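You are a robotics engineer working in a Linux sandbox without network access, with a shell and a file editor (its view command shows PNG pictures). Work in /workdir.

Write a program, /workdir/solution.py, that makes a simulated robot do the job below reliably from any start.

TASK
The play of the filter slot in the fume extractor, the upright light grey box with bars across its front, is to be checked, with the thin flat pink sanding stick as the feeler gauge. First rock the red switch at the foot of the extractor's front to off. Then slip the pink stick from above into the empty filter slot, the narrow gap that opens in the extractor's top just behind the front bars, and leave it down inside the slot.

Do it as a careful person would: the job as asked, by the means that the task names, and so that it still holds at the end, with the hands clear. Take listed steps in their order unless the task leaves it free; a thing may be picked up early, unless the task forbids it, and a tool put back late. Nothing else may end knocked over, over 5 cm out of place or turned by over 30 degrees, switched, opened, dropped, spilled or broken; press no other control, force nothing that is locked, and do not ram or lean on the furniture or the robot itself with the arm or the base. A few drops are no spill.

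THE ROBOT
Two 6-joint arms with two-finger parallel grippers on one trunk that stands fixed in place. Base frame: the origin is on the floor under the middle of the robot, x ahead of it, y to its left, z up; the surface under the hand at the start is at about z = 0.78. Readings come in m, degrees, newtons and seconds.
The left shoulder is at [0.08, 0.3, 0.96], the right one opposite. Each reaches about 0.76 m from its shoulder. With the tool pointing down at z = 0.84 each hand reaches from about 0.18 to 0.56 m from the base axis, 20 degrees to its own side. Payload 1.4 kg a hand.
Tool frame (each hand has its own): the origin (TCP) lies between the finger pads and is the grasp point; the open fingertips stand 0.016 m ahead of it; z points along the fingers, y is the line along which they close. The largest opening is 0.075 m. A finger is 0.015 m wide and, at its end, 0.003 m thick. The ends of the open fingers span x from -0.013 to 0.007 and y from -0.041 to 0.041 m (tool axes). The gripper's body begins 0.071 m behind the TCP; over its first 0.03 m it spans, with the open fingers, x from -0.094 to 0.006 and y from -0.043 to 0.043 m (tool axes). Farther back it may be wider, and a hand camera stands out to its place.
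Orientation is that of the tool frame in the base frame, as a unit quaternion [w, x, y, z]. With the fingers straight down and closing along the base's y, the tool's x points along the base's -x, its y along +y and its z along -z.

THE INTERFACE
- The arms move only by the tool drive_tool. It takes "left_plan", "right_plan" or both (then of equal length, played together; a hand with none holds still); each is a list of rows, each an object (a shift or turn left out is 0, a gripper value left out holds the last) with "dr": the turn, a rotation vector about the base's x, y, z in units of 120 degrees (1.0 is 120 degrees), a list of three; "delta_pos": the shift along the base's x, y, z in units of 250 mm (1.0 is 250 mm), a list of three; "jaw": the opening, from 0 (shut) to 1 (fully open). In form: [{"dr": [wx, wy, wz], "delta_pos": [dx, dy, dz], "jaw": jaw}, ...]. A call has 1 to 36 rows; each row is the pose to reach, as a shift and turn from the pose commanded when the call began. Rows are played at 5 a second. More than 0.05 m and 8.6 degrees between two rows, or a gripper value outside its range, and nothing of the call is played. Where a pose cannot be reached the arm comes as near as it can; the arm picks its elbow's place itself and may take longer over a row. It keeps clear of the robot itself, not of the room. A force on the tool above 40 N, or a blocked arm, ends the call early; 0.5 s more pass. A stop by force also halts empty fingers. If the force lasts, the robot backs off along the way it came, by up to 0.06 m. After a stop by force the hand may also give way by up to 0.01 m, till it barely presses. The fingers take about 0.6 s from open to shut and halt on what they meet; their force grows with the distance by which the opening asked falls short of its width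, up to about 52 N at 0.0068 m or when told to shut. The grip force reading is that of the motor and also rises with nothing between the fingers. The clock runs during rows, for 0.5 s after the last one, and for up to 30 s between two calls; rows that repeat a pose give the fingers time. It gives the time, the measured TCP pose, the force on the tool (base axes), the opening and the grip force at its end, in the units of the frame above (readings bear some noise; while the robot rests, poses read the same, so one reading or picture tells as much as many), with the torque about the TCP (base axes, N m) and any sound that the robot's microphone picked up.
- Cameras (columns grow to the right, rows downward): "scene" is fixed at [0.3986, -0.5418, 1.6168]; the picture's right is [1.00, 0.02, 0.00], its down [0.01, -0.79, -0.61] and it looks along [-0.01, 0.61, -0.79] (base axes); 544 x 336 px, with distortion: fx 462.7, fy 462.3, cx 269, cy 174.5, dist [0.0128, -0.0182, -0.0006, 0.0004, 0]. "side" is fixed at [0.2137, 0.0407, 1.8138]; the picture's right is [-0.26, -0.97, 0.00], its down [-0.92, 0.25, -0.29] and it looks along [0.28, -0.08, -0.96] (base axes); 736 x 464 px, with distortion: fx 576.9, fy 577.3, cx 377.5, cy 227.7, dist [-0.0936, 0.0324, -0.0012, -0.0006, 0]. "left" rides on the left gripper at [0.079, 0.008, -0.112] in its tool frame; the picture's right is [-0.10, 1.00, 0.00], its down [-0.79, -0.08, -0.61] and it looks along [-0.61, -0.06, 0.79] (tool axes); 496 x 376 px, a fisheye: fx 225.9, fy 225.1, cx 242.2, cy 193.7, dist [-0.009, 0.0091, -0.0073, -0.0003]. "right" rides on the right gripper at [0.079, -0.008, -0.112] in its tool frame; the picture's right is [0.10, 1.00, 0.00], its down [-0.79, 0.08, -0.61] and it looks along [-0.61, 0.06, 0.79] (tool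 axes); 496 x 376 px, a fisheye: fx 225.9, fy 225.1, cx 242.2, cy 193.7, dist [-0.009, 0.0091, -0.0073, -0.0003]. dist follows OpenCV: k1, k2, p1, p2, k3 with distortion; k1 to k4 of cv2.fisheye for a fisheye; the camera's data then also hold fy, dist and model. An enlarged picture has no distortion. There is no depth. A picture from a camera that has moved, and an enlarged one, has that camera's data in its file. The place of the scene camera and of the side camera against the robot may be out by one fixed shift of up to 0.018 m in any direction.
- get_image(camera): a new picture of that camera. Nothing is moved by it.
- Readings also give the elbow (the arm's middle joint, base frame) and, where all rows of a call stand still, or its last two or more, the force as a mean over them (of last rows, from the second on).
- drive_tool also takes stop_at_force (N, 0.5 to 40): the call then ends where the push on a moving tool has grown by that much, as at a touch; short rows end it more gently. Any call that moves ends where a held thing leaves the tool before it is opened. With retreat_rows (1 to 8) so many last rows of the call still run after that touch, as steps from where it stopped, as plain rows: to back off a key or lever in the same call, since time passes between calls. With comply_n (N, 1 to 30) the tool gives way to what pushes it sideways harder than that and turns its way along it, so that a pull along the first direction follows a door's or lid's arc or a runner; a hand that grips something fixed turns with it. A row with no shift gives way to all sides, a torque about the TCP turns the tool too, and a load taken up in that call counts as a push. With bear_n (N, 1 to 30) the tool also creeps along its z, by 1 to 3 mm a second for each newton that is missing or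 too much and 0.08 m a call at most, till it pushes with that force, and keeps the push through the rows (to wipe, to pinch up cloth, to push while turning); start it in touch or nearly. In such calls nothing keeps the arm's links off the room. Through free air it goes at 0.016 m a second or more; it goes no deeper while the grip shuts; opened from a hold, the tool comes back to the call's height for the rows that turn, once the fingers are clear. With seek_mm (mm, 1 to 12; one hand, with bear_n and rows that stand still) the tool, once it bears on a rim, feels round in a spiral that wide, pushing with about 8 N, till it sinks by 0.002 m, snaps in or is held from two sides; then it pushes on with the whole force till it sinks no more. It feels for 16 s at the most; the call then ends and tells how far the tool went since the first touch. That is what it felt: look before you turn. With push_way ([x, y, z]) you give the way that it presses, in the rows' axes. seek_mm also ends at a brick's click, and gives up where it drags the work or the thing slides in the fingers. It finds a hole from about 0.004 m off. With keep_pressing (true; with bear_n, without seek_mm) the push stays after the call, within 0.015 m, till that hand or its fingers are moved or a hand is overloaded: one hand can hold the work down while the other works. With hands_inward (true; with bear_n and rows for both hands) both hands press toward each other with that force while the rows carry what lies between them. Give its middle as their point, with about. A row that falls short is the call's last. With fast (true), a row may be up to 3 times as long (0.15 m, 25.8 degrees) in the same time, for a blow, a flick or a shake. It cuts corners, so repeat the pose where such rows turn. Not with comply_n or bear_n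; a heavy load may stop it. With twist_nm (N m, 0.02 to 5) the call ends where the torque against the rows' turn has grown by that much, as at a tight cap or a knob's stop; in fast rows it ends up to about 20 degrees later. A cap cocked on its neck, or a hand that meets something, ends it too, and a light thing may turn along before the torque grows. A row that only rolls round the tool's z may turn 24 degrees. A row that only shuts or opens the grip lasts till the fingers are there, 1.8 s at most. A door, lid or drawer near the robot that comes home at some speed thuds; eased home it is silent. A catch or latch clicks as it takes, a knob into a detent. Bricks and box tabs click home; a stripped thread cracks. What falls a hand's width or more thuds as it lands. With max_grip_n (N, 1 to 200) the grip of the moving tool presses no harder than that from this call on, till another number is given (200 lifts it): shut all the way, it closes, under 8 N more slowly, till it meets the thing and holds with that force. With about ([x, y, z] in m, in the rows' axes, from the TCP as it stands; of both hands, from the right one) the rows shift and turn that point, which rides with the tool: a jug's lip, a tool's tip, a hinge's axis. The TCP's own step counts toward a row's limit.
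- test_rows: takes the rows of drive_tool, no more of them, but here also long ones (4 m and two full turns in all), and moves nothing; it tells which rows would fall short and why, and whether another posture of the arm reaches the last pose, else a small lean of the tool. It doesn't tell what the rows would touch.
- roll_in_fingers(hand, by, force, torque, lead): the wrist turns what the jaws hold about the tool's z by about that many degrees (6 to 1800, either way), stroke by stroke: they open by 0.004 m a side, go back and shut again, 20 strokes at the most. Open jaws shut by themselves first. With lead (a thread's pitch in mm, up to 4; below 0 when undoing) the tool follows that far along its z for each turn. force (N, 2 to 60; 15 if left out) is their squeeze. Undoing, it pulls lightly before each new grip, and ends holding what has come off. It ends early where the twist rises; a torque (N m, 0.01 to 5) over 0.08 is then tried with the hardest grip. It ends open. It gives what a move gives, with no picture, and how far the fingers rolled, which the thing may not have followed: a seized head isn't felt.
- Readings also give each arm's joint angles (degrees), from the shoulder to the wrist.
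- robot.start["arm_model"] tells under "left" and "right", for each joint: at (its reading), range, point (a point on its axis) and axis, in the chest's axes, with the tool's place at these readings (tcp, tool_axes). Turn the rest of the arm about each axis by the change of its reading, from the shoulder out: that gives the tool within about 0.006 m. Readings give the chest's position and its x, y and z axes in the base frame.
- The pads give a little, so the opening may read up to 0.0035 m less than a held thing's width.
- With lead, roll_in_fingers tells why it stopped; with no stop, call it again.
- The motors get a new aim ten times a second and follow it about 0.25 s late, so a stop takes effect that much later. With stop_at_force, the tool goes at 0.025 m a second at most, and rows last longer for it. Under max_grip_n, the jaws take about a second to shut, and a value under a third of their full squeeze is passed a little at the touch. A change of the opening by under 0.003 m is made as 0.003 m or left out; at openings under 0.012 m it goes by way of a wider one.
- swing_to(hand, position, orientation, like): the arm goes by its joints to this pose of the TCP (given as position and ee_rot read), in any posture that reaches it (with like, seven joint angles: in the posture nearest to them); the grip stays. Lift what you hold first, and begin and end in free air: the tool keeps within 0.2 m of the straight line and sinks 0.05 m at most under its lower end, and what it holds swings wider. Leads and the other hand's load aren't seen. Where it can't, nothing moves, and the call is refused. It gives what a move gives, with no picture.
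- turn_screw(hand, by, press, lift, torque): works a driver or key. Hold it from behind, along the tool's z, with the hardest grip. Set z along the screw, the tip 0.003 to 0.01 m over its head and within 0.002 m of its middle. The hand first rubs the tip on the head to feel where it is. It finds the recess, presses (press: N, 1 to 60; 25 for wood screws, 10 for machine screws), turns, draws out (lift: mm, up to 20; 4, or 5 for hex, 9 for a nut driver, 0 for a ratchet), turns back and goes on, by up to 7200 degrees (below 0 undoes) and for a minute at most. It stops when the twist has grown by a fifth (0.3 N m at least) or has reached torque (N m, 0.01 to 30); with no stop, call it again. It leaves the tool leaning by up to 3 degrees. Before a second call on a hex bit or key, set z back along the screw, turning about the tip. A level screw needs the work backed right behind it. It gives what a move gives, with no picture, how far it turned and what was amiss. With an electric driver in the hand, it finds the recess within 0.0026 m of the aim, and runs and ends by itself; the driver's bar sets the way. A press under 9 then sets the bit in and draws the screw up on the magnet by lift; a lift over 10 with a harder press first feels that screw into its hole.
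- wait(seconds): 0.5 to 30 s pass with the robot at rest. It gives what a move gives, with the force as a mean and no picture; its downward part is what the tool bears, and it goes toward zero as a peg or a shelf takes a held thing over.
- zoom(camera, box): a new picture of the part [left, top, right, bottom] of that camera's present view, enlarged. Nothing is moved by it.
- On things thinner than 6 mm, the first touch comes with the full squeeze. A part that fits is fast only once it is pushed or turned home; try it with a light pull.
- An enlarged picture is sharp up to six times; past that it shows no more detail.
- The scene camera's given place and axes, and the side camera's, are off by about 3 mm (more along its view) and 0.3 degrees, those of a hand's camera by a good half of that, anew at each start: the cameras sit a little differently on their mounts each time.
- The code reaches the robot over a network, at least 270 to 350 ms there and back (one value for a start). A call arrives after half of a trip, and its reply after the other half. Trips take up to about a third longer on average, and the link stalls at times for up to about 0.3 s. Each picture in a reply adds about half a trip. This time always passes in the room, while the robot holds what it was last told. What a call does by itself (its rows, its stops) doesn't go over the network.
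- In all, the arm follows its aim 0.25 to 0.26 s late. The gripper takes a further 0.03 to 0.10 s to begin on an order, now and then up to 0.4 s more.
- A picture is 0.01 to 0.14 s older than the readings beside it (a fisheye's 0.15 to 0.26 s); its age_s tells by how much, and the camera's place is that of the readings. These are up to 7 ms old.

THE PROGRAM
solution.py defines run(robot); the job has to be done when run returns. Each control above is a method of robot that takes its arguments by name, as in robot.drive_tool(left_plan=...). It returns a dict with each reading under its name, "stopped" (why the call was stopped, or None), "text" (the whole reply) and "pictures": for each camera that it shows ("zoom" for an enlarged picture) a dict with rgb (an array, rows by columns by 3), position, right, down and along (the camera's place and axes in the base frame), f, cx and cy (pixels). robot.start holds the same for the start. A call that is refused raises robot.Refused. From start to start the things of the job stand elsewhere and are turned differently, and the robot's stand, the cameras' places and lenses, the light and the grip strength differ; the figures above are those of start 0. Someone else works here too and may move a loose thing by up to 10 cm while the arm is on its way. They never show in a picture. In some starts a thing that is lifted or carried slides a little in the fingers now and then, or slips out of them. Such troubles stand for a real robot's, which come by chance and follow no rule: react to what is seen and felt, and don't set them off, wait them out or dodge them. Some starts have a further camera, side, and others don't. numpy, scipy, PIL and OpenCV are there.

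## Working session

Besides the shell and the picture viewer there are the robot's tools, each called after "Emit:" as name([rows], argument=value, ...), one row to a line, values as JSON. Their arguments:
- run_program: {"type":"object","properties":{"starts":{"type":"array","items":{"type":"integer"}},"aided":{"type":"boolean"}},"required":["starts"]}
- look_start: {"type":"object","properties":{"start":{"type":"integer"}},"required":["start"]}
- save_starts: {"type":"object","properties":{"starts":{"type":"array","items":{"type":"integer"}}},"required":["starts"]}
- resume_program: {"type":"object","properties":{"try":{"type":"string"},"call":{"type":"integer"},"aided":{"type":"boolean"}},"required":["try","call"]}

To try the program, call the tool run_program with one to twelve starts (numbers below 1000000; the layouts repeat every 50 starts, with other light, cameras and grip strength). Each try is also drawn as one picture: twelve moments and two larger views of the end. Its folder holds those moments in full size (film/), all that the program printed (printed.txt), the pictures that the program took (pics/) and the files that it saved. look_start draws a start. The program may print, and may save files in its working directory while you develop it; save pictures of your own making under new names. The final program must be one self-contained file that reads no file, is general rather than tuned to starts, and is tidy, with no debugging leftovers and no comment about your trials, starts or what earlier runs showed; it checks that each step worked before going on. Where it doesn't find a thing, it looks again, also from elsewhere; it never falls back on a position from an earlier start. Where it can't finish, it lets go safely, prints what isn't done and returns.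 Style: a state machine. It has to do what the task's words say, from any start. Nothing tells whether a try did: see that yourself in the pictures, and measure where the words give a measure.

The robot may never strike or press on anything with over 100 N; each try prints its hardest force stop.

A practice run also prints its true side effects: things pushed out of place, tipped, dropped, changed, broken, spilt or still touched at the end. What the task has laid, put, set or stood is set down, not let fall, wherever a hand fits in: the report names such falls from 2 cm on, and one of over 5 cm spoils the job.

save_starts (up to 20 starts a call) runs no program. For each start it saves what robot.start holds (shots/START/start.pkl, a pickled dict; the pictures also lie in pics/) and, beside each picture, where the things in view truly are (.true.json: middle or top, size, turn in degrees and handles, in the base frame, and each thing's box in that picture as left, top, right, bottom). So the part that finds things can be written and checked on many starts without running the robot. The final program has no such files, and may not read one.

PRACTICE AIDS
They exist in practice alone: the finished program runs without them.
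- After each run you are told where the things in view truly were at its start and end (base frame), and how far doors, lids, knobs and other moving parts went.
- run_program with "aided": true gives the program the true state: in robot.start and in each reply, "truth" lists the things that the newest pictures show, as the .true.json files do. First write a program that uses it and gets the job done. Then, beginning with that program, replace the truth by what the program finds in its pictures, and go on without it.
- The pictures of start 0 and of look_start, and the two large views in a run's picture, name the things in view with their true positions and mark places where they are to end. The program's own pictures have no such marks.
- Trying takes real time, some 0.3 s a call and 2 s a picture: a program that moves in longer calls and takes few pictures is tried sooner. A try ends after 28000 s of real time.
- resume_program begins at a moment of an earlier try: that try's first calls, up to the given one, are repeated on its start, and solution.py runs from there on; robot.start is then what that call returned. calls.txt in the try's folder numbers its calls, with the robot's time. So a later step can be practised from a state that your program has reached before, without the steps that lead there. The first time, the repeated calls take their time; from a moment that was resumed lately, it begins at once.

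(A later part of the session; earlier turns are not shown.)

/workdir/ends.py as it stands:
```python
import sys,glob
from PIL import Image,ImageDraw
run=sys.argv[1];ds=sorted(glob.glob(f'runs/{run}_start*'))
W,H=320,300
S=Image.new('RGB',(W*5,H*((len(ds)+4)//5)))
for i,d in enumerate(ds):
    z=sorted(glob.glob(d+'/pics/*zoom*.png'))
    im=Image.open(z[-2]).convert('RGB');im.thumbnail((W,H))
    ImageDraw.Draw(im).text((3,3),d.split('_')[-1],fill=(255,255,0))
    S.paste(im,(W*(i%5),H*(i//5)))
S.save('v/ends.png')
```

View /workdir/v/ends.png

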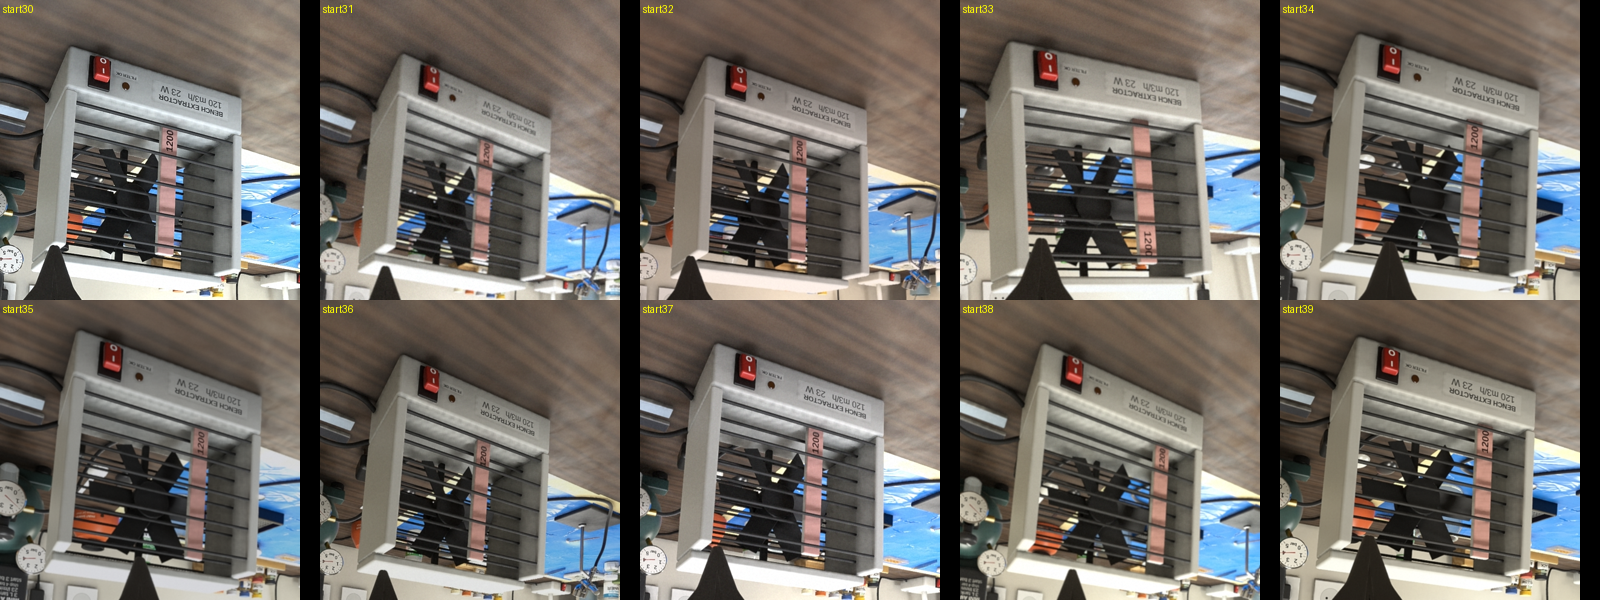

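Emit:
run_program(starts=[40,41,42,43,44,45,46,47,48,49])

```text
start 40: the program ran to its end; ended at 154 s after 102 calls; force stops 0; side effects: none; picture: runs/020_start40/film.png
truly, at the start (base frame, m): extractor switch middle [0.477, -0.213, 0.803], turned to 12.0 degrees (shut -12.0, open 12.0); sanding stick middle [0.421, 0.161, 0.783], turned -89.0 degrees; extractor filter slot top [0.496, -0.144, 0.824], turned -87.0 degrees; airbrush needle stop middle [0.595, 0.245, 0.939], turned to 0.0 degrees (shut 0.0, open 270.0); airbrush holder middle [0.627, 0.265, 0.852], turned -90.0 degrees; airbrush middle [0.641, 0.295, 0.908], turned -134.0 degrees; fume extractor middle [0.524, -0.143, 0.882], turned -87.0 degrees; extractor rotor middle [0.537, -0.142, 0.899], turned to 0.1 degrees (shut 0.0, open 360.0); fume extractor cord middle [0.576, -0.272, 0.807]; sanding stick middle [0.605, -0.324, 0.783], turned -90.0 degrees; toothpick with putty middle [0.699, 0.361, 0.783], turned 59.0 degrees; model stowage box middle [0.61, 0.55, 0.79], turned -80.0 degrees; sanding stick middle [0.635, -0.32, 0.783], turned -92.0 degrees; airbrush cup lid middle [0.68, 0.125, 0.785], turned -90.0 degrees; fume extractor plug middle [0.647, -0.211, 0.801], turned -83.0 degrees; braided air hose middle [0.625, 0.024, 0.799]
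truly, at the end (base frame, m): extractor switch middle [0.477, -0.213, 0.802], turned to -12.0 degrees (shut -12.0, open 12.0); sanding stick middle [0.492, -0.096, 0.895], turned 174.0 degrees; extractor filter slot top [0.496, -0.144, 0.824], turned -87.0 degrees; airbrush needle stop middle [0.595, 0.245, 0.939], turned to 0.0 degrees (shut 0.0, open 270.0); extractor rotor middle [0.537, -0.142, 0.899], turned to 0.1 degrees (shut 0.0, open 360.0); fume extractor middle [0.524, -0.143, 0.882], turned -87.0 degrees; fume extractor cord middle [0.576, -0.272, 0.807]; sanding stick middle [0.605, -0.324, 0.783], turned -90.0 degrees; airbrush middle [0.641, 0.295, 0.908], turned -134.0 degrees; airbrush trigger middle [0.655, 0.304, 0.919], turned to -0.0 degrees (shut 0.0, open 22.0); sanding stick middle [0.635, -0.32, 0.783], turned -92.0 degrees; airbrush holder middle [0.627, 0.265, 0.852], turned -90.0 degrees
truly, parts that move: extractor switch turns from -12 (shut) to 12 (open) degrees: 12 at the start, -12 to 12 on the way, -12 at the end; airbrush needle stop turns from 0 (shut) to 270 (open) degrees: 0 at the start, 0 to 0 on the way, 0 at the end; extractor rotor turns from 0 (shut) to 360 (open) degrees: 0.1 at the start, 0.1 to 0.1 on the way, 0.1 at the end; pressure knob turns from 0 (shut) to 300 (open) degrees: 150 at the start, 150 to 150 on the way, 150 at the end; tank drain lever turns from 0 (shut) to 90 (open) degrees: 0 at the start, 0 to 0 on the way, 0 at the end; airbrush trigger turns from 0 (shut) to 22 (open) degrees: -0 at the start, -0 to -0 on the way, -0 at the end; compressor switch turns from -12 (shut) to 12 (open) degrees: 12 at the start, 12 to 12 on the way, 12 at the end

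start 41: the program ran to its end; ended at 199 s after 138 calls; force stops 0; side effects: none; picture: runs/020_start41/film.png
truly, at the start (base frame, m): extractor switch middle [0.427, -0.163, 0.803], turned to 12.0 degrees (shut -12.0, open 12.0); sanding stick middle [0.422, 0.119, 0.783], turned -36.0 degrees; extractor filter slot top [0.446, -0.094, 0.824], turned -87.0 degrees; fume extractor cord middle [0.526, -0.222, 0.807]; sanding stick middle [0.555, -0.274, 0.783], turned -90.0 degrees; airbrush holder middle [0.577, 0.315, 0.852], turned -90.0 degrees; airbrush middle [0.591, 0.345, 0.908], turned -134.0 degrees; sanding stick middle [0.585, -0.27, 0.783], turned -92.0 degrees; fume extractor middle [0.474, -0.093, 0.882], turned -87.0 degrees; extractor rotor middle [0.487, -0.092, 0.899], turned to 0.1 degrees (shut 0.0, open 360.0); fume extractor plug middle [0.597, -0.161, 0.801], turned -83.0 degrees; pressure knob middle [0.645, -0.23, 0.916], turned to 150.0 degrees (shut 0.0, open 300.0); airbrush cup lid middle [0.63, 0.175, 0.785], turned -90.0 degrees; braided air hose middle [0.575, 0.074, 0.799]; tank drain lever middle [0.698, -0.308, 0.864], turned to 0.0 degrees (shut 0.0, open 90.0); spring cover plate middle [0.682, 0.171, 0.844], turned -90.0 degrees
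truly, at the end (base frame, m): extractor switch middle [0.427, -0.163, 0.802], turned to -12.0 degrees (shut -12.0, open 12.0); sanding stick middle [0.444, -0.076, 0.895], turned -92.0 degrees; extractor filter slot top [0.446, -0.094, 0.824], turned -87.0 degrees; airbrush needle stop middle [0.545, 0.295, 0.939], turned to 0.0 degrees (shut 0.0, open 270.0); fume extractor cord middle [0.526, -0.222, 0.807]; airbrush middle [0.591, 0.345, 0.908], turned -134.0 degrees; airbrush trigger middle [0.605, 0.354, 0.919], turned to -0.0 degrees (shut 0.0, open 22.0); extractor rotor middle [0.487, -0.092, 0.899], turned to 0.0 degrees (shut 0.0, open 360.0); fume extractor middle [0.474, -0.093, 0.882], turned -87.0 degrees; sanding stick middle [0.555, -0.274, 0.783], turned -90.0 degrees; airbrush holder middle [0.577, 0.315, 0.852], turned -90.0 degrees; sanding stick middle [0.585, -0.27, 0.783], turned -92.0 degrees; pressure knob middle [0.645, -0.23, 0.916], turned to 150.0 degrees (shut 0.0, open 300.0); fume extractor plug middle [0.597, -0.161, 0.801], turned -83.0 degrees
truly, parts that move: extractor switch turns from -12 (shut) to 12 (open) degrees: 12 at the start, -12 to 12 on the way, -12 at the end; extractor rotor turns from 0 (shut) to 360 (open) degrees: 0.1 at the start, 0 to 0.1 on the way, 0 at the end; pressure knob turns from 0 (shut) to 300 (open) degrees: 150 at the start, 150 to 150 on the way, 150 at the end; tank drain lever turns from 0 (shut) to 90 (open) degrees: 0 at the start, 0 to 0 on the way, 0 at the end; compressor switch turns from -12 (shut) to 12 (open) degrees: 12 at the start, 12 to 12 on the way, 12 at the end; airbrush needle stop turns from 0 (shut) to 270 (open) degrees: 0 at the start, 0 to 0 on the way, 0 at the end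; airbrush trigger turns from 0 (shut) to 22 (open) degrees: -0 at the start, -0 to -0 on the way, -0 at the end

start 42: the program ran to its end; ended at 202 s after 140 calls; force stops 0; side effects: none; picture: runs/020_start42/film.png
truly, at the start (base frame, m): extractor switch middle [0.477, -0.213, 0.803], turned to 12.0 degrees (shut -12.0, open 12.0); sanding stick middle [0.493, 0.1, 0.783], turned 103.0 degrees; extractor filter slot top [0.496, -0.144, 0.824], turned -87.0 degrees; airbrush needle stop middle [0.595, 0.245, 0.939], turned to 0.0 degrees (shut 0.0, open 270.0); airbrush holder middle [0.627, 0.265, 0.852], turned -90.0 degrees; airbrush middle [0.641, 0.295, 0.908], turned -134.0 degrees; airbrush trigger middle [0.655, 0.304, 0.919], turned to -0.0 degrees (shut 0.0, open 22.0); fume extractor middle [0.524, -0.143, 0.882], turned -87.0 degrees; extractor rotor middle [0.537, -0.142, 0.899], turned to 0.1 degrees (shut 0.0, open 360.0); fume extractor cord middle [0.576, -0.272, 0.807]; sanding stick middle [0.605, -0.324, 0.783], turned -90.0 degrees; toothpick with putty middle [0.699, 0.361, 0.783], turned 59.0 degrees; model stowage box middle [0.61, 0.55, 0.79], turned -80.0 degrees; small bent armour plate middle [0.724, 0.341, 0.785], turned 59.0 degrees; sanding stick middle [0.635, -0.32, 0.783], turned -92.0 degrees; airbrush cup lid middle [0.68, 0.125, 0.785], turned -90.0 degrees
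truly, at the end (base frame, m): extractor switch middle [0.477, -0.213, 0.802], turned to -12.0 degrees (shut -12.0, open 12.0); sanding stick middle [0.493, -0.099, 0.895], turned 71.0 degrees; extractor filter slot top [0.496, -0.144, 0.824], turned -87.0 degrees; airbrush needle stop middle [0.595, 0.245, 0.939], turned to 0.0 degrees (shut 0.0, open 270.0); extractor rotor middle [0.537, -0.142, 0.899], turned to 0.0 degrees (shut 0.0, open 360.0); fume extractor middle [0.524, -0.143, 0.882], turned -87.0 degrees; fume extractor cord middle [0.576, -0.272, 0.807]; sanding stick middle [0.605, -0.324, 0.783], turned -90.0 degrees; airbrush middle [0.641, 0.295, 0.908], turned -134.0 degrees; airbrush trigger middle [0.655, 0.304, 0.919], turned to -0.0 degrees (shut 0.0, open 22.0); airbrush holder middle [0.627, 0.265, 0.852], turned -90.0 degrees; sanding stick middle [0.635, -0.32, 0.783], turned -92.0 degrees; pressure knob middle [0.695, -0.28, 0.916], turned to 150.0 degrees (shut 0.0, open 300.0)
truly, parts that move: extractor switch turns from -12 (shut) to 12 (open) degrees: 12 at the start, -12 to 12 on the way, -12 at the end; airbrush needle stop turns from 0 (shut) to 270 (open) degrees: 0 at the start, 0 to 0 on the way, 0 at the end; airbrush trigger turns from 0 (shut) to 22 (open) degrees: -0 at the start, -0 to -0 on the way, -0 at the end; extractor rotor turns from 0 (shut) to 360 (open) degrees: 0.1 at the start, 0 to 0.1 on the way, 0 at the end; pressure knob turns from 0 (shut) to 300 (open) degrees: 150 at the start, 150 to 150 on the way, 150 at the end; tank drain lever turns from 0 (shut) to 90 (open) degrees: 0 at the start, 0 to 0 on the way, 0 at the end; compressor switch turns from -12 (shut) to 12 (open) degrees: 12 at the start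, 12 to 12 on the way, 12 at the end

start 43: the program ran to its end; ended at 204 s after 133 calls; force stops 0; side effects: none; picture: runs/020_start43/film.png
truly, at the start (base frame, m): extractor switch middle [0.477, -0.113, 0.803], turned to 12.0 degrees (shut -12.0, open 12.0); sanding stick middle [0.477, 0.147, 0.783], turned -6.0 degrees; extractor filter slot top [0.496, -0.044, 0.824], turned -87.0 degrees; fume extractor cord middle [0.576, -0.172, 0.807]; sanding stick middle [0.605, -0.224, 0.783], turned -90.0 degrees; airbrush holder middle [0.627, 0.365, 0.852], turned -90.0 degrees; sanding stick middle [0.635, -0.22, 0.783], turned -92.0 degrees; airbrush middle [0.641, 0.395, 0.908], turned -134.0 degrees; airbrush trigger middle [0.655, 0.404, 0.919], turned to -0.0 degrees (shut 0.0, open 22.0); fume extractor middle [0.524, -0.043, 0.882], turned -87.0 degrees; extractor rotor middle [0.537, -0.042, 0.899], turned to 0.1 degrees (shut 0.0, open 360.0); braided air hose middle [0.625, 0.124, 0.799]; airbrush cup lid middle [0.68, 0.225, 0.785], turned -90.0 degrees; fume extractor plug middle [0.647, -0.111, 0.801], turned -83.0 degrees; pressure knob middle [0.695, -0.18, 0.916], turned to 150.0 degrees (shut 0.0, open 300.0); spring cover plate middle [0.732, 0.221, 0.844], turned -90.0 degrees
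truly, at the end (base frame, m): extractor switch middle [0.477, -0.113, 0.802], turned to -12.0 degrees (shut -12.0, open 12.0); sanding stick middle [0.494, -0.024, 0.895], turned -81.0 degrees; extractor filter slot top [0.496, -0.044, 0.824], turned -87.0 degrees; airbrush needle stop middle [0.595, 0.345, 0.939], turned to 0.0 degrees (shut 0.0, open 270.0); airbrush middle [0.641, 0.395, 0.908], turned -134.0 degrees; airbrush trigger middle [0.655, 0.404, 0.919], turned to -0.0 degrees (shut 0.0, open 22.0); fume extractor cord middle [0.576, -0.172, 0.807]; airbrush holder middle [0.627, 0.365, 0.852], turned -90.0 degrees; sanding stick middle [0.605, -0.224, 0.783], turned -90.0 degrees; extractor rotor middle [0.537, -0.042, 0.899], turned to 0.1 degrees (shut 0.0, open 360.0); fume extractor middle [0.524, -0.043, 0.882], turned -87.0 degrees
truly, parts that move: extractor switch turns from -12 (shut) to 12 (open) degrees: 12 at the start, -12 to 12 on the way, -12 at the end; airbrush trigger turns from 0 (shut) to 22 (open) degrees: -0 at the start, -0 to -0 on the way, -0 at the end; extractor rotor turns from 0 (shut) to 360 (open) degrees: 0.1 at the start, 0.1 to 0.1 on the way, 0.1 at the end; pressure knob turns from 0 (shut) to 300 (open) degrees: 150 at the start, 150 to 150 on the way, 150 at the end; tank drain lever turns from 0 (shut) to 90 (open) degrees: 0 at the start, 0 to 0 on the way, 0 at the end; compressor switch turns from -12 (shut) to 12 (open) degrees: 12 at the start, 12 to 12 on the way, 12 at the end; airbrush needle stop turns from 0 (shut) to 270 (open) degrees: 0 at the start, 0 to 0 on the way, 0 at the end

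start 44: the program ran to its end; ended at 200 s after 136 calls; force stops 0; side effects: none; picture: runs/020_start44/film.png
truly, at the start (base frame, m): extractor switch middle [0.477, -0.164, 0.803], turned to 12.0 degrees (shut -12.0, open 12.0); sanding stick middle [0.442, -0.011, 0.783], turned -70.0 degrees; extractor filter slot top [0.496, -0.095, 0.824], turned -87.0 degrees; fume extractor cord middle [0.576, -0.222, 0.807]; sanding stick middle [0.605, -0.274, 0.783], turned -90.0 degrees; airbrush holder middle [0.627, 0.315, 0.852], turned -90.0 degrees; fume extractor middle [0.524, -0.093, 0.882], turned -87.0 degrees; extractor rotor middle [0.537, -0.093, 0.899], turned to 0.1 degrees (shut 0.0, open 360.0); airbrush middle [0.641, 0.345, 0.908], turned -134.0 degrees; sanding stick middle [0.635, -0.27, 0.783], turned -92.0 degrees; airbrush trigger middle [0.655, 0.354, 0.919], turned to -0.0 degrees (shut 0.0, open 22.0); fume extractor plug middle [0.647, -0.161, 0.801], turned -83.0 degrees; pressure knob middle [0.695, -0.23, 0.916], turned to 150.0 degrees (shut 0.0, open 300.0); airbrush cup lid middle [0.68, 0.175, 0.785], turned -90.0 degrees; braided air hose middle [0.625, 0.074, 0.799]; tank drain lever middle [0.748, -0.308, 0.864], turned to 0.0 degrees (shut 0.0, open 90.0)
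truly, at the end (base frame, m): extractor switch middle [0.477, -0.163, 0.802], turned to -12.0 degrees (shut -12.0, open 12.0); sanding stick middle [0.496, -0.076, 0.895], turned -99.0 degrees; extractor filter slot top [0.496, -0.094, 0.824], turned -87.0 degrees; airbrush needle stop middle [0.595, 0.295, 0.939], turned to 0.0 degrees (shut 0.0, open 270.0); fume extractor cord middle [0.576, -0.222, 0.807]; extractor rotor middle [0.537, -0.092, 0.899], turned to 0.1 degrees (shut 0.0, open 360.0); airbrush middle [0.641, 0.345, 0.908], turned -134.0 degrees; airbrush trigger middle [0.655, 0.354, 0.919], turned to -0.0 degrees (shut 0.0, open 22.0); fume extractor middle [0.524, -0.093, 0.882], turned -87.0 degrees; sanding stick middle [0.605, -0.274, 0.783], turned -90.0 degrees; airbrush holder middle [0.627, 0.315, 0.852], turned -90.0 degrees; sanding stick middle [0.635, -0.27, 0.783], turned -92.0 degrees
truly, parts that move: extractor switch turns from -12 (shut) to 12 (open) degrees: 12 at the start, -12 to 12 on the way, -12 at the end; extractor rotor turns from 0 (shut) to 360 (open) degrees: 0.1 at the start, 0.1 to 0.1 on the way, 0.1 at the end; airbrush trigger turns from 0 (shut) to 22 (open) degrees: -0 at the start, -0 to -0 on the way, -0 at the end; pressure knob turns from 0 (shut) to 300 (open) degrees: 150 at the start, 150 to 150 on the way, 150 at the end; tank drain lever turns from 0 (shut) to 90 (open) degrees: 0 at the start, 0 to 0 on the way, 0 at the end; compressor switch turns from -12 (shut) to 12 (open) degrees: 12 at the start, 12 to 12 on the way, 12 at the end; airbrush needle stop turns from 0 (shut) to 270 (open) degrees: 0 at the start, 0 to 0 on the way, 0 at the end

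start 45: the program ran to its end; ended at 196 s after 133 calls; force stops 0; side effects: none; picture: runs/020_start45/film.png
truly, at the start (base frame, m): extractor switch middle [0.477, -0.113, 0.803], turned to 12.0 degrees (shut -12.0, open 12.0); sanding stick middle [0.51, 0.277, 0.783], turned 113.0 degrees; extractor filter slot top [0.496, -0.044, 0.824], turned -87.0 degrees; airbrush needle stop middle [0.595, 0.345, 0.939], turned to 0.0 degrees (shut 0.0, open 270.0); fume extractor cord middle [0.576, -0.172, 0.807]; sanding stick middle [0.605, -0.224, 0.783], turned -90.0 degrees; airbrush holder middle [0.627, 0.365, 0.852], turned -90.0 degrees; sanding stick middle [0.635, -0.22, 0.783], turned -92.0 degrees; airbrush middle [0.641, 0.395, 0.908], turned -134.0 degrees; airbrush trigger middle [0.655, 0.404, 0.919], turned to -0.0 degrees (shut 0.0, open 22.0); fume extractor middle [0.524, -0.043, 0.882], turned -87.0 degrees; extractor rotor middle [0.537, -0.042, 0.899], turned to 0.1 degrees (shut 0.0, open 360.0); braided air hose middle [0.625, 0.124, 0.799]; airbrush cup lid middle [0.68, 0.225, 0.785], turned -90.0 degrees; fume extractor plug middle [0.647, -0.111, 0.801], turned -83.0 degrees; pressure knob middle [0.695, -0.18, 0.916], turned to 150.0 degrees (shut 0.0, open 300.0)
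truly, at the end (base frame, m): extractor switch middle [0.477, -0.113, 0.802], turned to -12.0 degrees (shut -12.0, open 12.0); sanding stick middle [0.497, -0.026, 0.895], turned 3.0 degrees; extractor filter slot top [0.496, -0.044, 0.824], turned -87.0 degrees; airbrush needle stop middle [0.595, 0.345, 0.939], turned to 0.0 degrees (shut 0.0, open 270.0); airbrush middle [0.641, 0.395, 0.908], turned -134.0 degrees; airbrush trigger middle [0.655, 0.404, 0.919], turned to -0.0 degrees (shut 0.0, open 22.0); airbrush holder middle [0.627, 0.365, 0.852], turned -90.0 degrees; fume extractor cord middle [0.576, -0.172, 0.807]; sanding stick middle [0.605, -0.224, 0.783], turned -90.0 degrees; extractor rotor middle [0.537, -0.042, 0.899], turned to 0.0 degrees (shut 0.0, open 360.0); fume extractor middle [0.524, -0.043, 0.882], turned -87.0 degrees
truly, parts that move: extractor switch turns from -12 (shut) to 12 (open) degrees: 12 at the start, -12 to 12 on the way, -12 at the end; airbrush needle stop turns from 0 (shut) to 270 (open) degrees: 0 at the start, 0 to 0 on the way, 0 at the end; airbrush trigger turns from 0 (shut) to 22 (open) degrees: -0 at the start, -0 to -0 on the way, -0 at the end; extractor rotor turns from 0 (shut) to 360 (open) degrees: 0.1 at the start, 0 to 0.1 on the way, 0 at the end; pressure knob turns from 0 (shut) to 300 (open) degrees: 150 at the start, 150 to 150 on the way, 150 at the end; tank drain lever turns from 0 (shut) to 90 (open) degrees: 0 at the start, 0 to 0 on the way, 0 at the end; compressor switch turns from -12 (shut) to 12 (open) degrees: 12 at the start, 12 to 12 on the way, 12 at the end

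start 46: the program ran to its end; ended at 203 s after 142 calls; force stops 0; side effects: none; picture: runs/020_start46/film.png
truly, at the start (base frame, m): extractor switch middle [0.527, -0.163, 0.803], turned to 12.0 degrees (shut -12.0, open 12.0); sanding stick middle [0.489, 0.117, 0.783], turned 23.0 degrees; extractor filter slot top [0.546, -0.094, 0.824], turned -87.0 degrees; fume extractor cord middle [0.626, -0.222, 0.807]; airbrush needle stop middle [0.645, 0.295, 0.939], turned to 0.0 degrees (shut 0.0, open 270.0); fume extractor middle [0.574, -0.093, 0.882], turned -87.0 degrees; sanding stick middle [0.655, -0.274, 0.783], turned -90.0 degrees; extractor rotor middle [0.587, -0.092, 0.899], turned to 0.1 degrees (shut 0.0, open 360.0); airbrush holder middle [0.677, 0.315, 0.852], turned -90.0 degrees; sanding stick middle [0.685, -0.27, 0.783], turned -92.0 degrees; airbrush middle [0.691, 0.345, 0.908], turned -134.0 degrees; airbrush trigger middle [0.705, 0.354, 0.919], turned to -0.0 degrees (shut 0.0, open 22.0); fume extractor plug middle [0.697, -0.161, 0.801], turned -83.0 degrees; pressure knob middle [0.745, -0.23, 0.916], turned to 150.0 degrees (shut 0.0, open 300.0); braided air hose middle [0.675, 0.074, 0.799]; airbrush cup lid middle [0.73, 0.175, 0.785], turned -90.0 degrees
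truly, at the end (base frame, m): extractor switch middle [0.527, -0.163, 0.802], turned to -12.0 degrees (shut -12.0, open 12.0); sanding stick middle [0.544, -0.042, 0.895], turned -133.0 degrees; extractor filter slot top [0.546, -0.094, 0.824], turned -87.0 degrees; airbrush needle stop middle [0.645, 0.295, 0.939], turned to 0.0 degrees (shut 0.0, open 270.0); extractor rotor middle [0.587, -0.092, 0.899], turned to 0.0 degrees (shut 0.0, open 360.0); fume extractor cord middle [0.626, -0.222, 0.807]; fume extractor middle [0.574, -0.093, 0.882], turned -87.0 degrees; airbrush middle [0.691, 0.345, 0.908], turned -134.0 degrees
truly, parts that move: extractor switch turns from -12 (shut) to 12 (open) degrees: 12 at the start, -12 to 12 on the way, -12 at the end; airbrush needle stop turns from 0 (shut) to 270 (open) degrees: 0 at the start, 0 to 0 on the way, 0 at the end; extractor rotor turns from 0 (shut) to 360 (open) degrees: 0.1 at the start, 0 to 0.1 on the way, 0 at the end; airbrush trigger turns from 0 (shut) to 22 (open) degrees: -0 at the start, -0 to -0 on the way, -0 at the end; pressure knob turns from 0 (shut) to 300 (open) degrees: 150 at the start, 150 to 150 on the way, 150 at the end; tank drain lever turns from 0 (shut) to 90 (open) degrees: 0 at the start, 0 to 0 on the way, 0 at the end; compressor switch turns from -12 (shut) to 12 (open) degrees: 12 at the start, 12 to 12 on the way, 12 at the end

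start 47: the program ran to its end; ended at 201 s after 138 calls; force stops 0; side effects: none; picture: runs/020_start47/film.png
truly, at the start (base frame, m): extractor switch middle [0.478, -0.163, 0.803], turned to 12.0 degrees (shut -12.0, open 12.0); sanding stick middle [0.521, 0.202, 0.783], turned -113.0 degrees; extractor filter slot top [0.496, -0.094, 0.824], turned -87.0 degrees; airbrush needle stop middle [0.595, 0.295, 0.939], turned to -0.0 degrees (shut 0.0, open 270.0); fume extractor cord middle [0.578, -0.221, 0.807]; sanding stick middle [0.605, -0.274, 0.783], turned -90.0 degrees; airbrush holder middle [0.627, 0.315, 0.852], turned -90.0 degrees; fume extractor middle [0.524, -0.092, 0.882], turned -87.0 degrees; extractor rotor middle [0.537, -0.091, 0.899], turned to -0.3 degrees (shut 0.0, open 360.0); airbrush middle [0.641, 0.345, 0.908], turned -134.0 degrees; sanding stick middle [0.635, -0.27, 0.783], turned -92.0 degrees; airbrush trigger middle [0.655, 0.354, 0.919], turned to -0.0 degrees (shut 0.0, open 22.0); fume extractor plug middle [0.648, -0.161, 0.801], turned -84.0 degrees; pressure knob middle [0.695, -0.23, 0.916], turned to 150.0 degrees (shut 0.0, open 300.0); airbrush cup lid middle [0.68, 0.175, 0.785], turned -90.0 degrees; braided air hose middle [0.625, 0.074, 0.799]
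truly, at the end (base frame, m): extractor switch middle [0.478, -0.163, 0.802], turned to -12.0 degrees (shut -12.0, open 12.0); sanding stick middle [0.495, -0.07, 0.895], turned 95.0 degrees; extractor filter slot top [0.496, -0.094, 0.824], turned -86.0 degrees; airbrush needle stop middle [0.595, 0.295, 0.939], turned to -0.0 degrees (shut 0.0, open 270.0); fume extractor cord middle [0.578, -0.221, 0.807]; extractor rotor middle [0.538, -0.091, 0.899], turned to -0.3 degrees (shut 0.0, open 360.0); airbrush middle [0.641, 0.345, 0.908], turned -134.0 degrees; airbrush trigger middle [0.655, 0.354, 0.919], turned to -0.0 degrees (shut 0.0, open 22.0); fume extractor middle [0.524, -0.092, 0.882], turned -86.0 degrees; sanding stick middle [0.605, -0.274, 0.783], turned -90.0 degrees; airbrush holder middle [0.627, 0.315, 0.852], turned -90.0 degrees; sanding stick middle [0.635, -0.27, 0.783], turned -92.0 degrees
truly, parts that move: extractor switch turns from -12 (shut) to 12 (open) degrees: 12 at the start, -12 to 12 on the way, -12 at the end; airbrush needle stop turns from 0 (shut) to 270 (open) degrees: -0 at the start, -0 to -0 on the way, -0 at the end; extractor rotor turns from 0 (shut) to 360 (open) degrees: -0.3 at the start, -0.3 to -0.3 on the way, -0.3 at the end; airbrush trigger turns from 0 (shut) to 22 (open) degrees: -0 at the start, -0 to -0 on the way, -0 at the end; pressure knob turns from 0 (shut) to 300 (open) degrees: 150 at the start, 150 to 150 on the way, 150 at the end; tank drain lever turns from 0 (shut) to 90 (open) degrees: 0 at the start, 0 to 0 on the way, 0 at the end; compressor switch turns from -12 (shut) to 12 (open) degrees: 12 at the start, 12 to 12 on the way, 12 at the end

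start 48: the program ran to its end; ended at 209 s after 143 calls; force stops 0; side effects: none; picture: runs/020_start48/film.png
truly, at the start (base frame, m): extractor switch middle [0.527, -0.163, 0.803], turned to 12.0 degrees (shut -12.0, open 12.0); sanding stick middle [0.51, 0.17, 0.783], turned 132.0 degrees; extractor filter slot top [0.546, -0.094, 0.824], turned -87.0 degrees; airbrush needle stop middle [0.645, 0.295, 0.939], turned to 0.0 degrees (shut 0.0, open 270.0); fume extractor cord middle [0.626, -0.222, 0.807]; fume extractor middle [0.574, -0.093, 0.882], turned -87.0 degrees; sanding stick middle [0.655, -0.274, 0.783], turned -90.0 degrees; extractor rotor middle [0.587, -0.092, 0.899], turned to 0.1 degrees (shut 0.0, open 360.0); airbrush holder middle [0.677, 0.315, 0.852], turned -90.0 degrees; sanding stick middle [0.685, -0.27, 0.783], turned -92.0 degrees; airbrush middle [0.691, 0.345, 0.908], turned -134.0 degrees; fume extractor plug middle [0.697, -0.161, 0.801], turned -83.0 degrees; pressure knob middle [0.745, -0.23, 0.916], turned to 150.0 degrees (shut 0.0, open 300.0); braided air hose middle [0.675, 0.074, 0.799]; airbrush cup lid middle [0.73, 0.175, 0.785], turned -90.0 degrees; small bent armour plate middle [0.774, 0.391, 0.785], turned 59.0 degrees
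truly, at the end (base frame, m): extractor switch middle [0.527, -0.163, 0.802], turned to -12.0 degrees (shut -12.0, open 12.0); sanding stick middle [0.546, -0.058, 0.895], turned 93.0 degrees; extractor filter slot top [0.546, -0.094, 0.824], turned -87.0 degrees; airbrush needle stop middle [0.645, 0.295, 0.939], turned to 0.0 degrees (shut 0.0, open 270.0); fume extractor cord middle [0.626, -0.222, 0.807]; extractor rotor middle [0.587, -0.092, 0.899], turned to 0.1 degrees (shut 0.0, open 360.0); fume extractor middle [0.574, -0.093, 0.882], turned -87.0 degrees
truly, parts that move: extractor switch turns from -12 (shut) to 12 (open) degrees: 12 at the start, -12 to 12 on the way, -12 at the end; airbrush needle stop turns from 0 (shut) to 270 (open) degrees: 0 at the start, 0 to 0 on the way, 0 at the end; extractor rotor turns from 0 (shut) to 360 (open) degrees: 0.1 at the start, 0.1 to 0.1 on the way, 0.1 at the end; pressure knob turns from 0 (shut) to 300 (open) degrees: 150 at the start, 150 to 150 on the way, 150 at the end; tank drain lever turns from 0 (shut) to 90 (open) degrees: 0 at the start, 0 to 0 on the way, 0 at the end; compressor switch turns from -12 (shut) to 12 (open) degrees: 12 at the start, 12 to 12 on the way, 12 at the end; airbrush trigger turns from 0 (shut) to 22 (open) degrees: -0 at the start, -0 to -0 on the way, -0 at the end

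start 49: the program ran to its end; ended at 198 s after 138 calls; force stops 0; side effects: none; picture: runs/020_start49/film.png
truly, at the start (base frame, m): extractor switch middle [0.477, -0.163, 0.803], turned to 12.0 degrees (shut -12.0, open 12.0); sanding stick middle [0.453, 0.214, 0.783], turned -88.0 degrees; extractor filter slot top [0.496, -0.094, 0.824], turned -87.0 degrees; airbrush needle stop middle [0.595, 0.295, 0.939], turned to 0.0 degrees (shut 0.0, open 270.0); fume extractor cord middle [0.576, -0.222, 0.807]; sanding stick middle [0.605, -0.274, 0.783], turned -90.0 degrees; airbrush holder middle [0.627, 0.315, 0.852], turned -90.0 degrees; fume extractor middle [0.524, -0.093, 0.882], turned -87.0 degrees; extractor rotor middle [0.537, -0.092, 0.899], turned to 0.1 degrees (shut 0.0, open 360.0); sanding stick middle [0.635, -0.27, 0.783], turned -92.0 degrees; airbrush middle [0.641, 0.345, 0.908], turned -134.0 degrees; fume extractor plug middle [0.647, -0.161, 0.801], turned -83.0 degrees; pressure knob middle [0.695, -0.23, 0.916], turned to 150.0 degrees (shut 0.0, open 300.0); airbrush cup lid middle [0.68, 0.175, 0.785], turned -90.0 degrees; braided air hose middle [0.625, 0.074, 0.799]; toothpick with putty middle [0.699, 0.411, 0.783], turned 59.0 degrees
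truly, at the end (base frame, m): extractor switch middle [0.477, -0.163, 0.802], turned to -12.0 degrees (shut -12.0, open 12.0); sanding stick middle [0.492, -0.059, 0.895], turned 1.0 degrees; extractor filter slot top [0.496, -0.094, 0.824], turned -87.0 degrees; airbrush needle stop middle [0.595, 0.295, 0.939], turned to 0.0 degrees (shut 0.0, open 270.0); fume extractor cord middle [0.576, -0.222, 0.807]; extractor rotor middle [0.537, -0.092, 0.899], turned to -0.0 degrees (shut 0.0, open 360.0); airbrush middle [0.641, 0.345, 0.908], turned -134.0 degrees; airbrush trigger middle [0.655, 0.354, 0.919], turned to -0.0 degrees (shut 0.0, open 22.0); fume extractor middle [0.524, -0.093, 0.882], turned -87.0 degrees; sanding stick middle [0.605, -0.274, 0.783], turned -90.0 degrees; airbrush holder middle [0.627, 0.315, 0.852], turned -90.0 degrees; sanding stick middle [0.635, -0.27, 0.783], turned -92.0 degrees
truly, parts that move: extractor switch turns from -12 (shut) to 12 (open) degrees: 12 at the start, -12 to 12 on the way, -12 at the end; airbrush needle stop turns from 0 (shut) to 270 (open) degrees: 0 at the start, 0 to 0 on the way, 0 at the end; extractor rotor turns from 0 (shut) to 360 (open) degrees: 0.1 at the start, 0 to 0.1 on the way, -0 at the end; pressure knob turns from 0 (shut) to 300 (open) degrees: 150 at the start, 150 to 150 on the way, 150 at the end; tank drain lever turns from 0 (shut) to 90 (open) degrees: 0 at the start, 0 to 0 on the way, 0 at the end; compressor switch turns from -12 (shut) to 12 (open) degrees: 12 at the start, 12 to 12 on the way, 12 at the end; airbrush trigger turns from 0 (shut) to 22 (open) degrees: -0 at the start, -0 to -0 on the way, -0 at the end
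```

```bash
cd /workdir && echo "printed:" && grep -H . runs/020_*/printed.txt; python3 ends.py 020; cmp solution.py runs/020_start49/solution.py && cmp solution.py runs/019_start30/solution.py && echo same file; grep -nE "truth|open\(|pickle|development" solution.py; wc -l solution.py
```

```text
printed:
same file
1405 solution.py
```

View /workdir/v/ends.png

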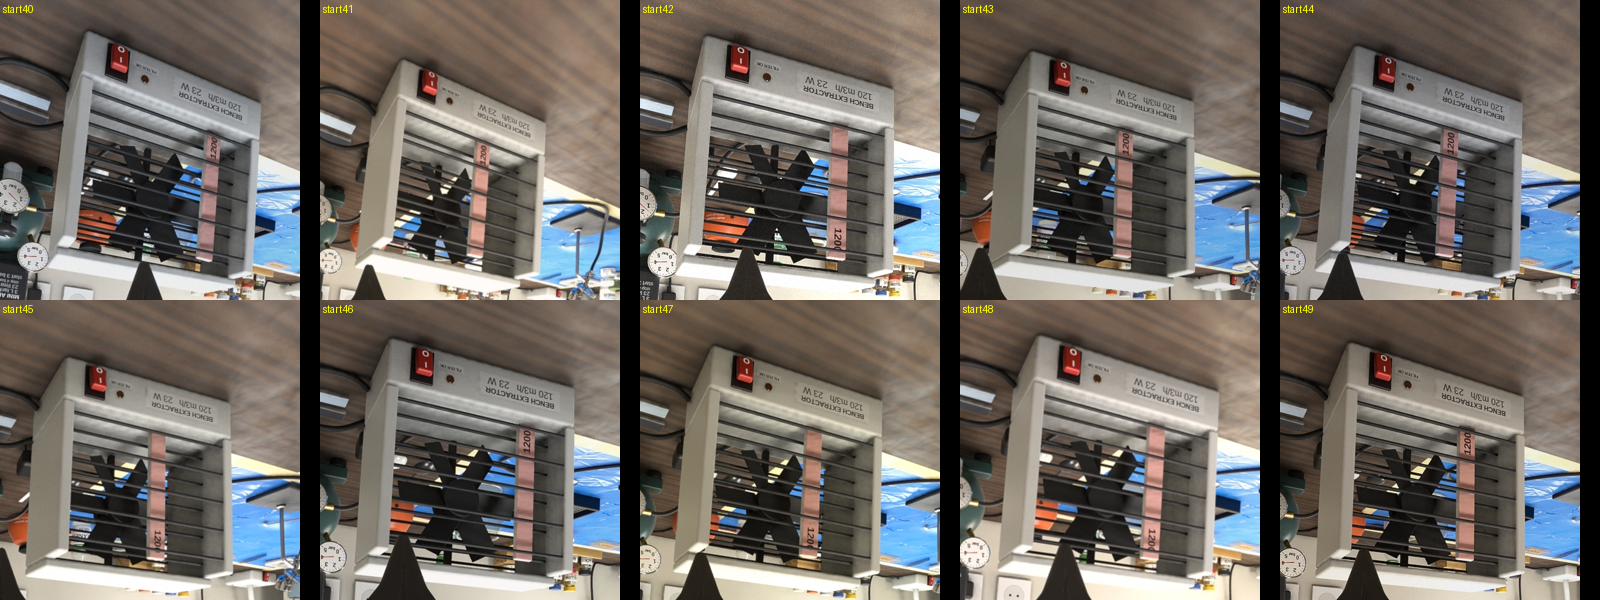

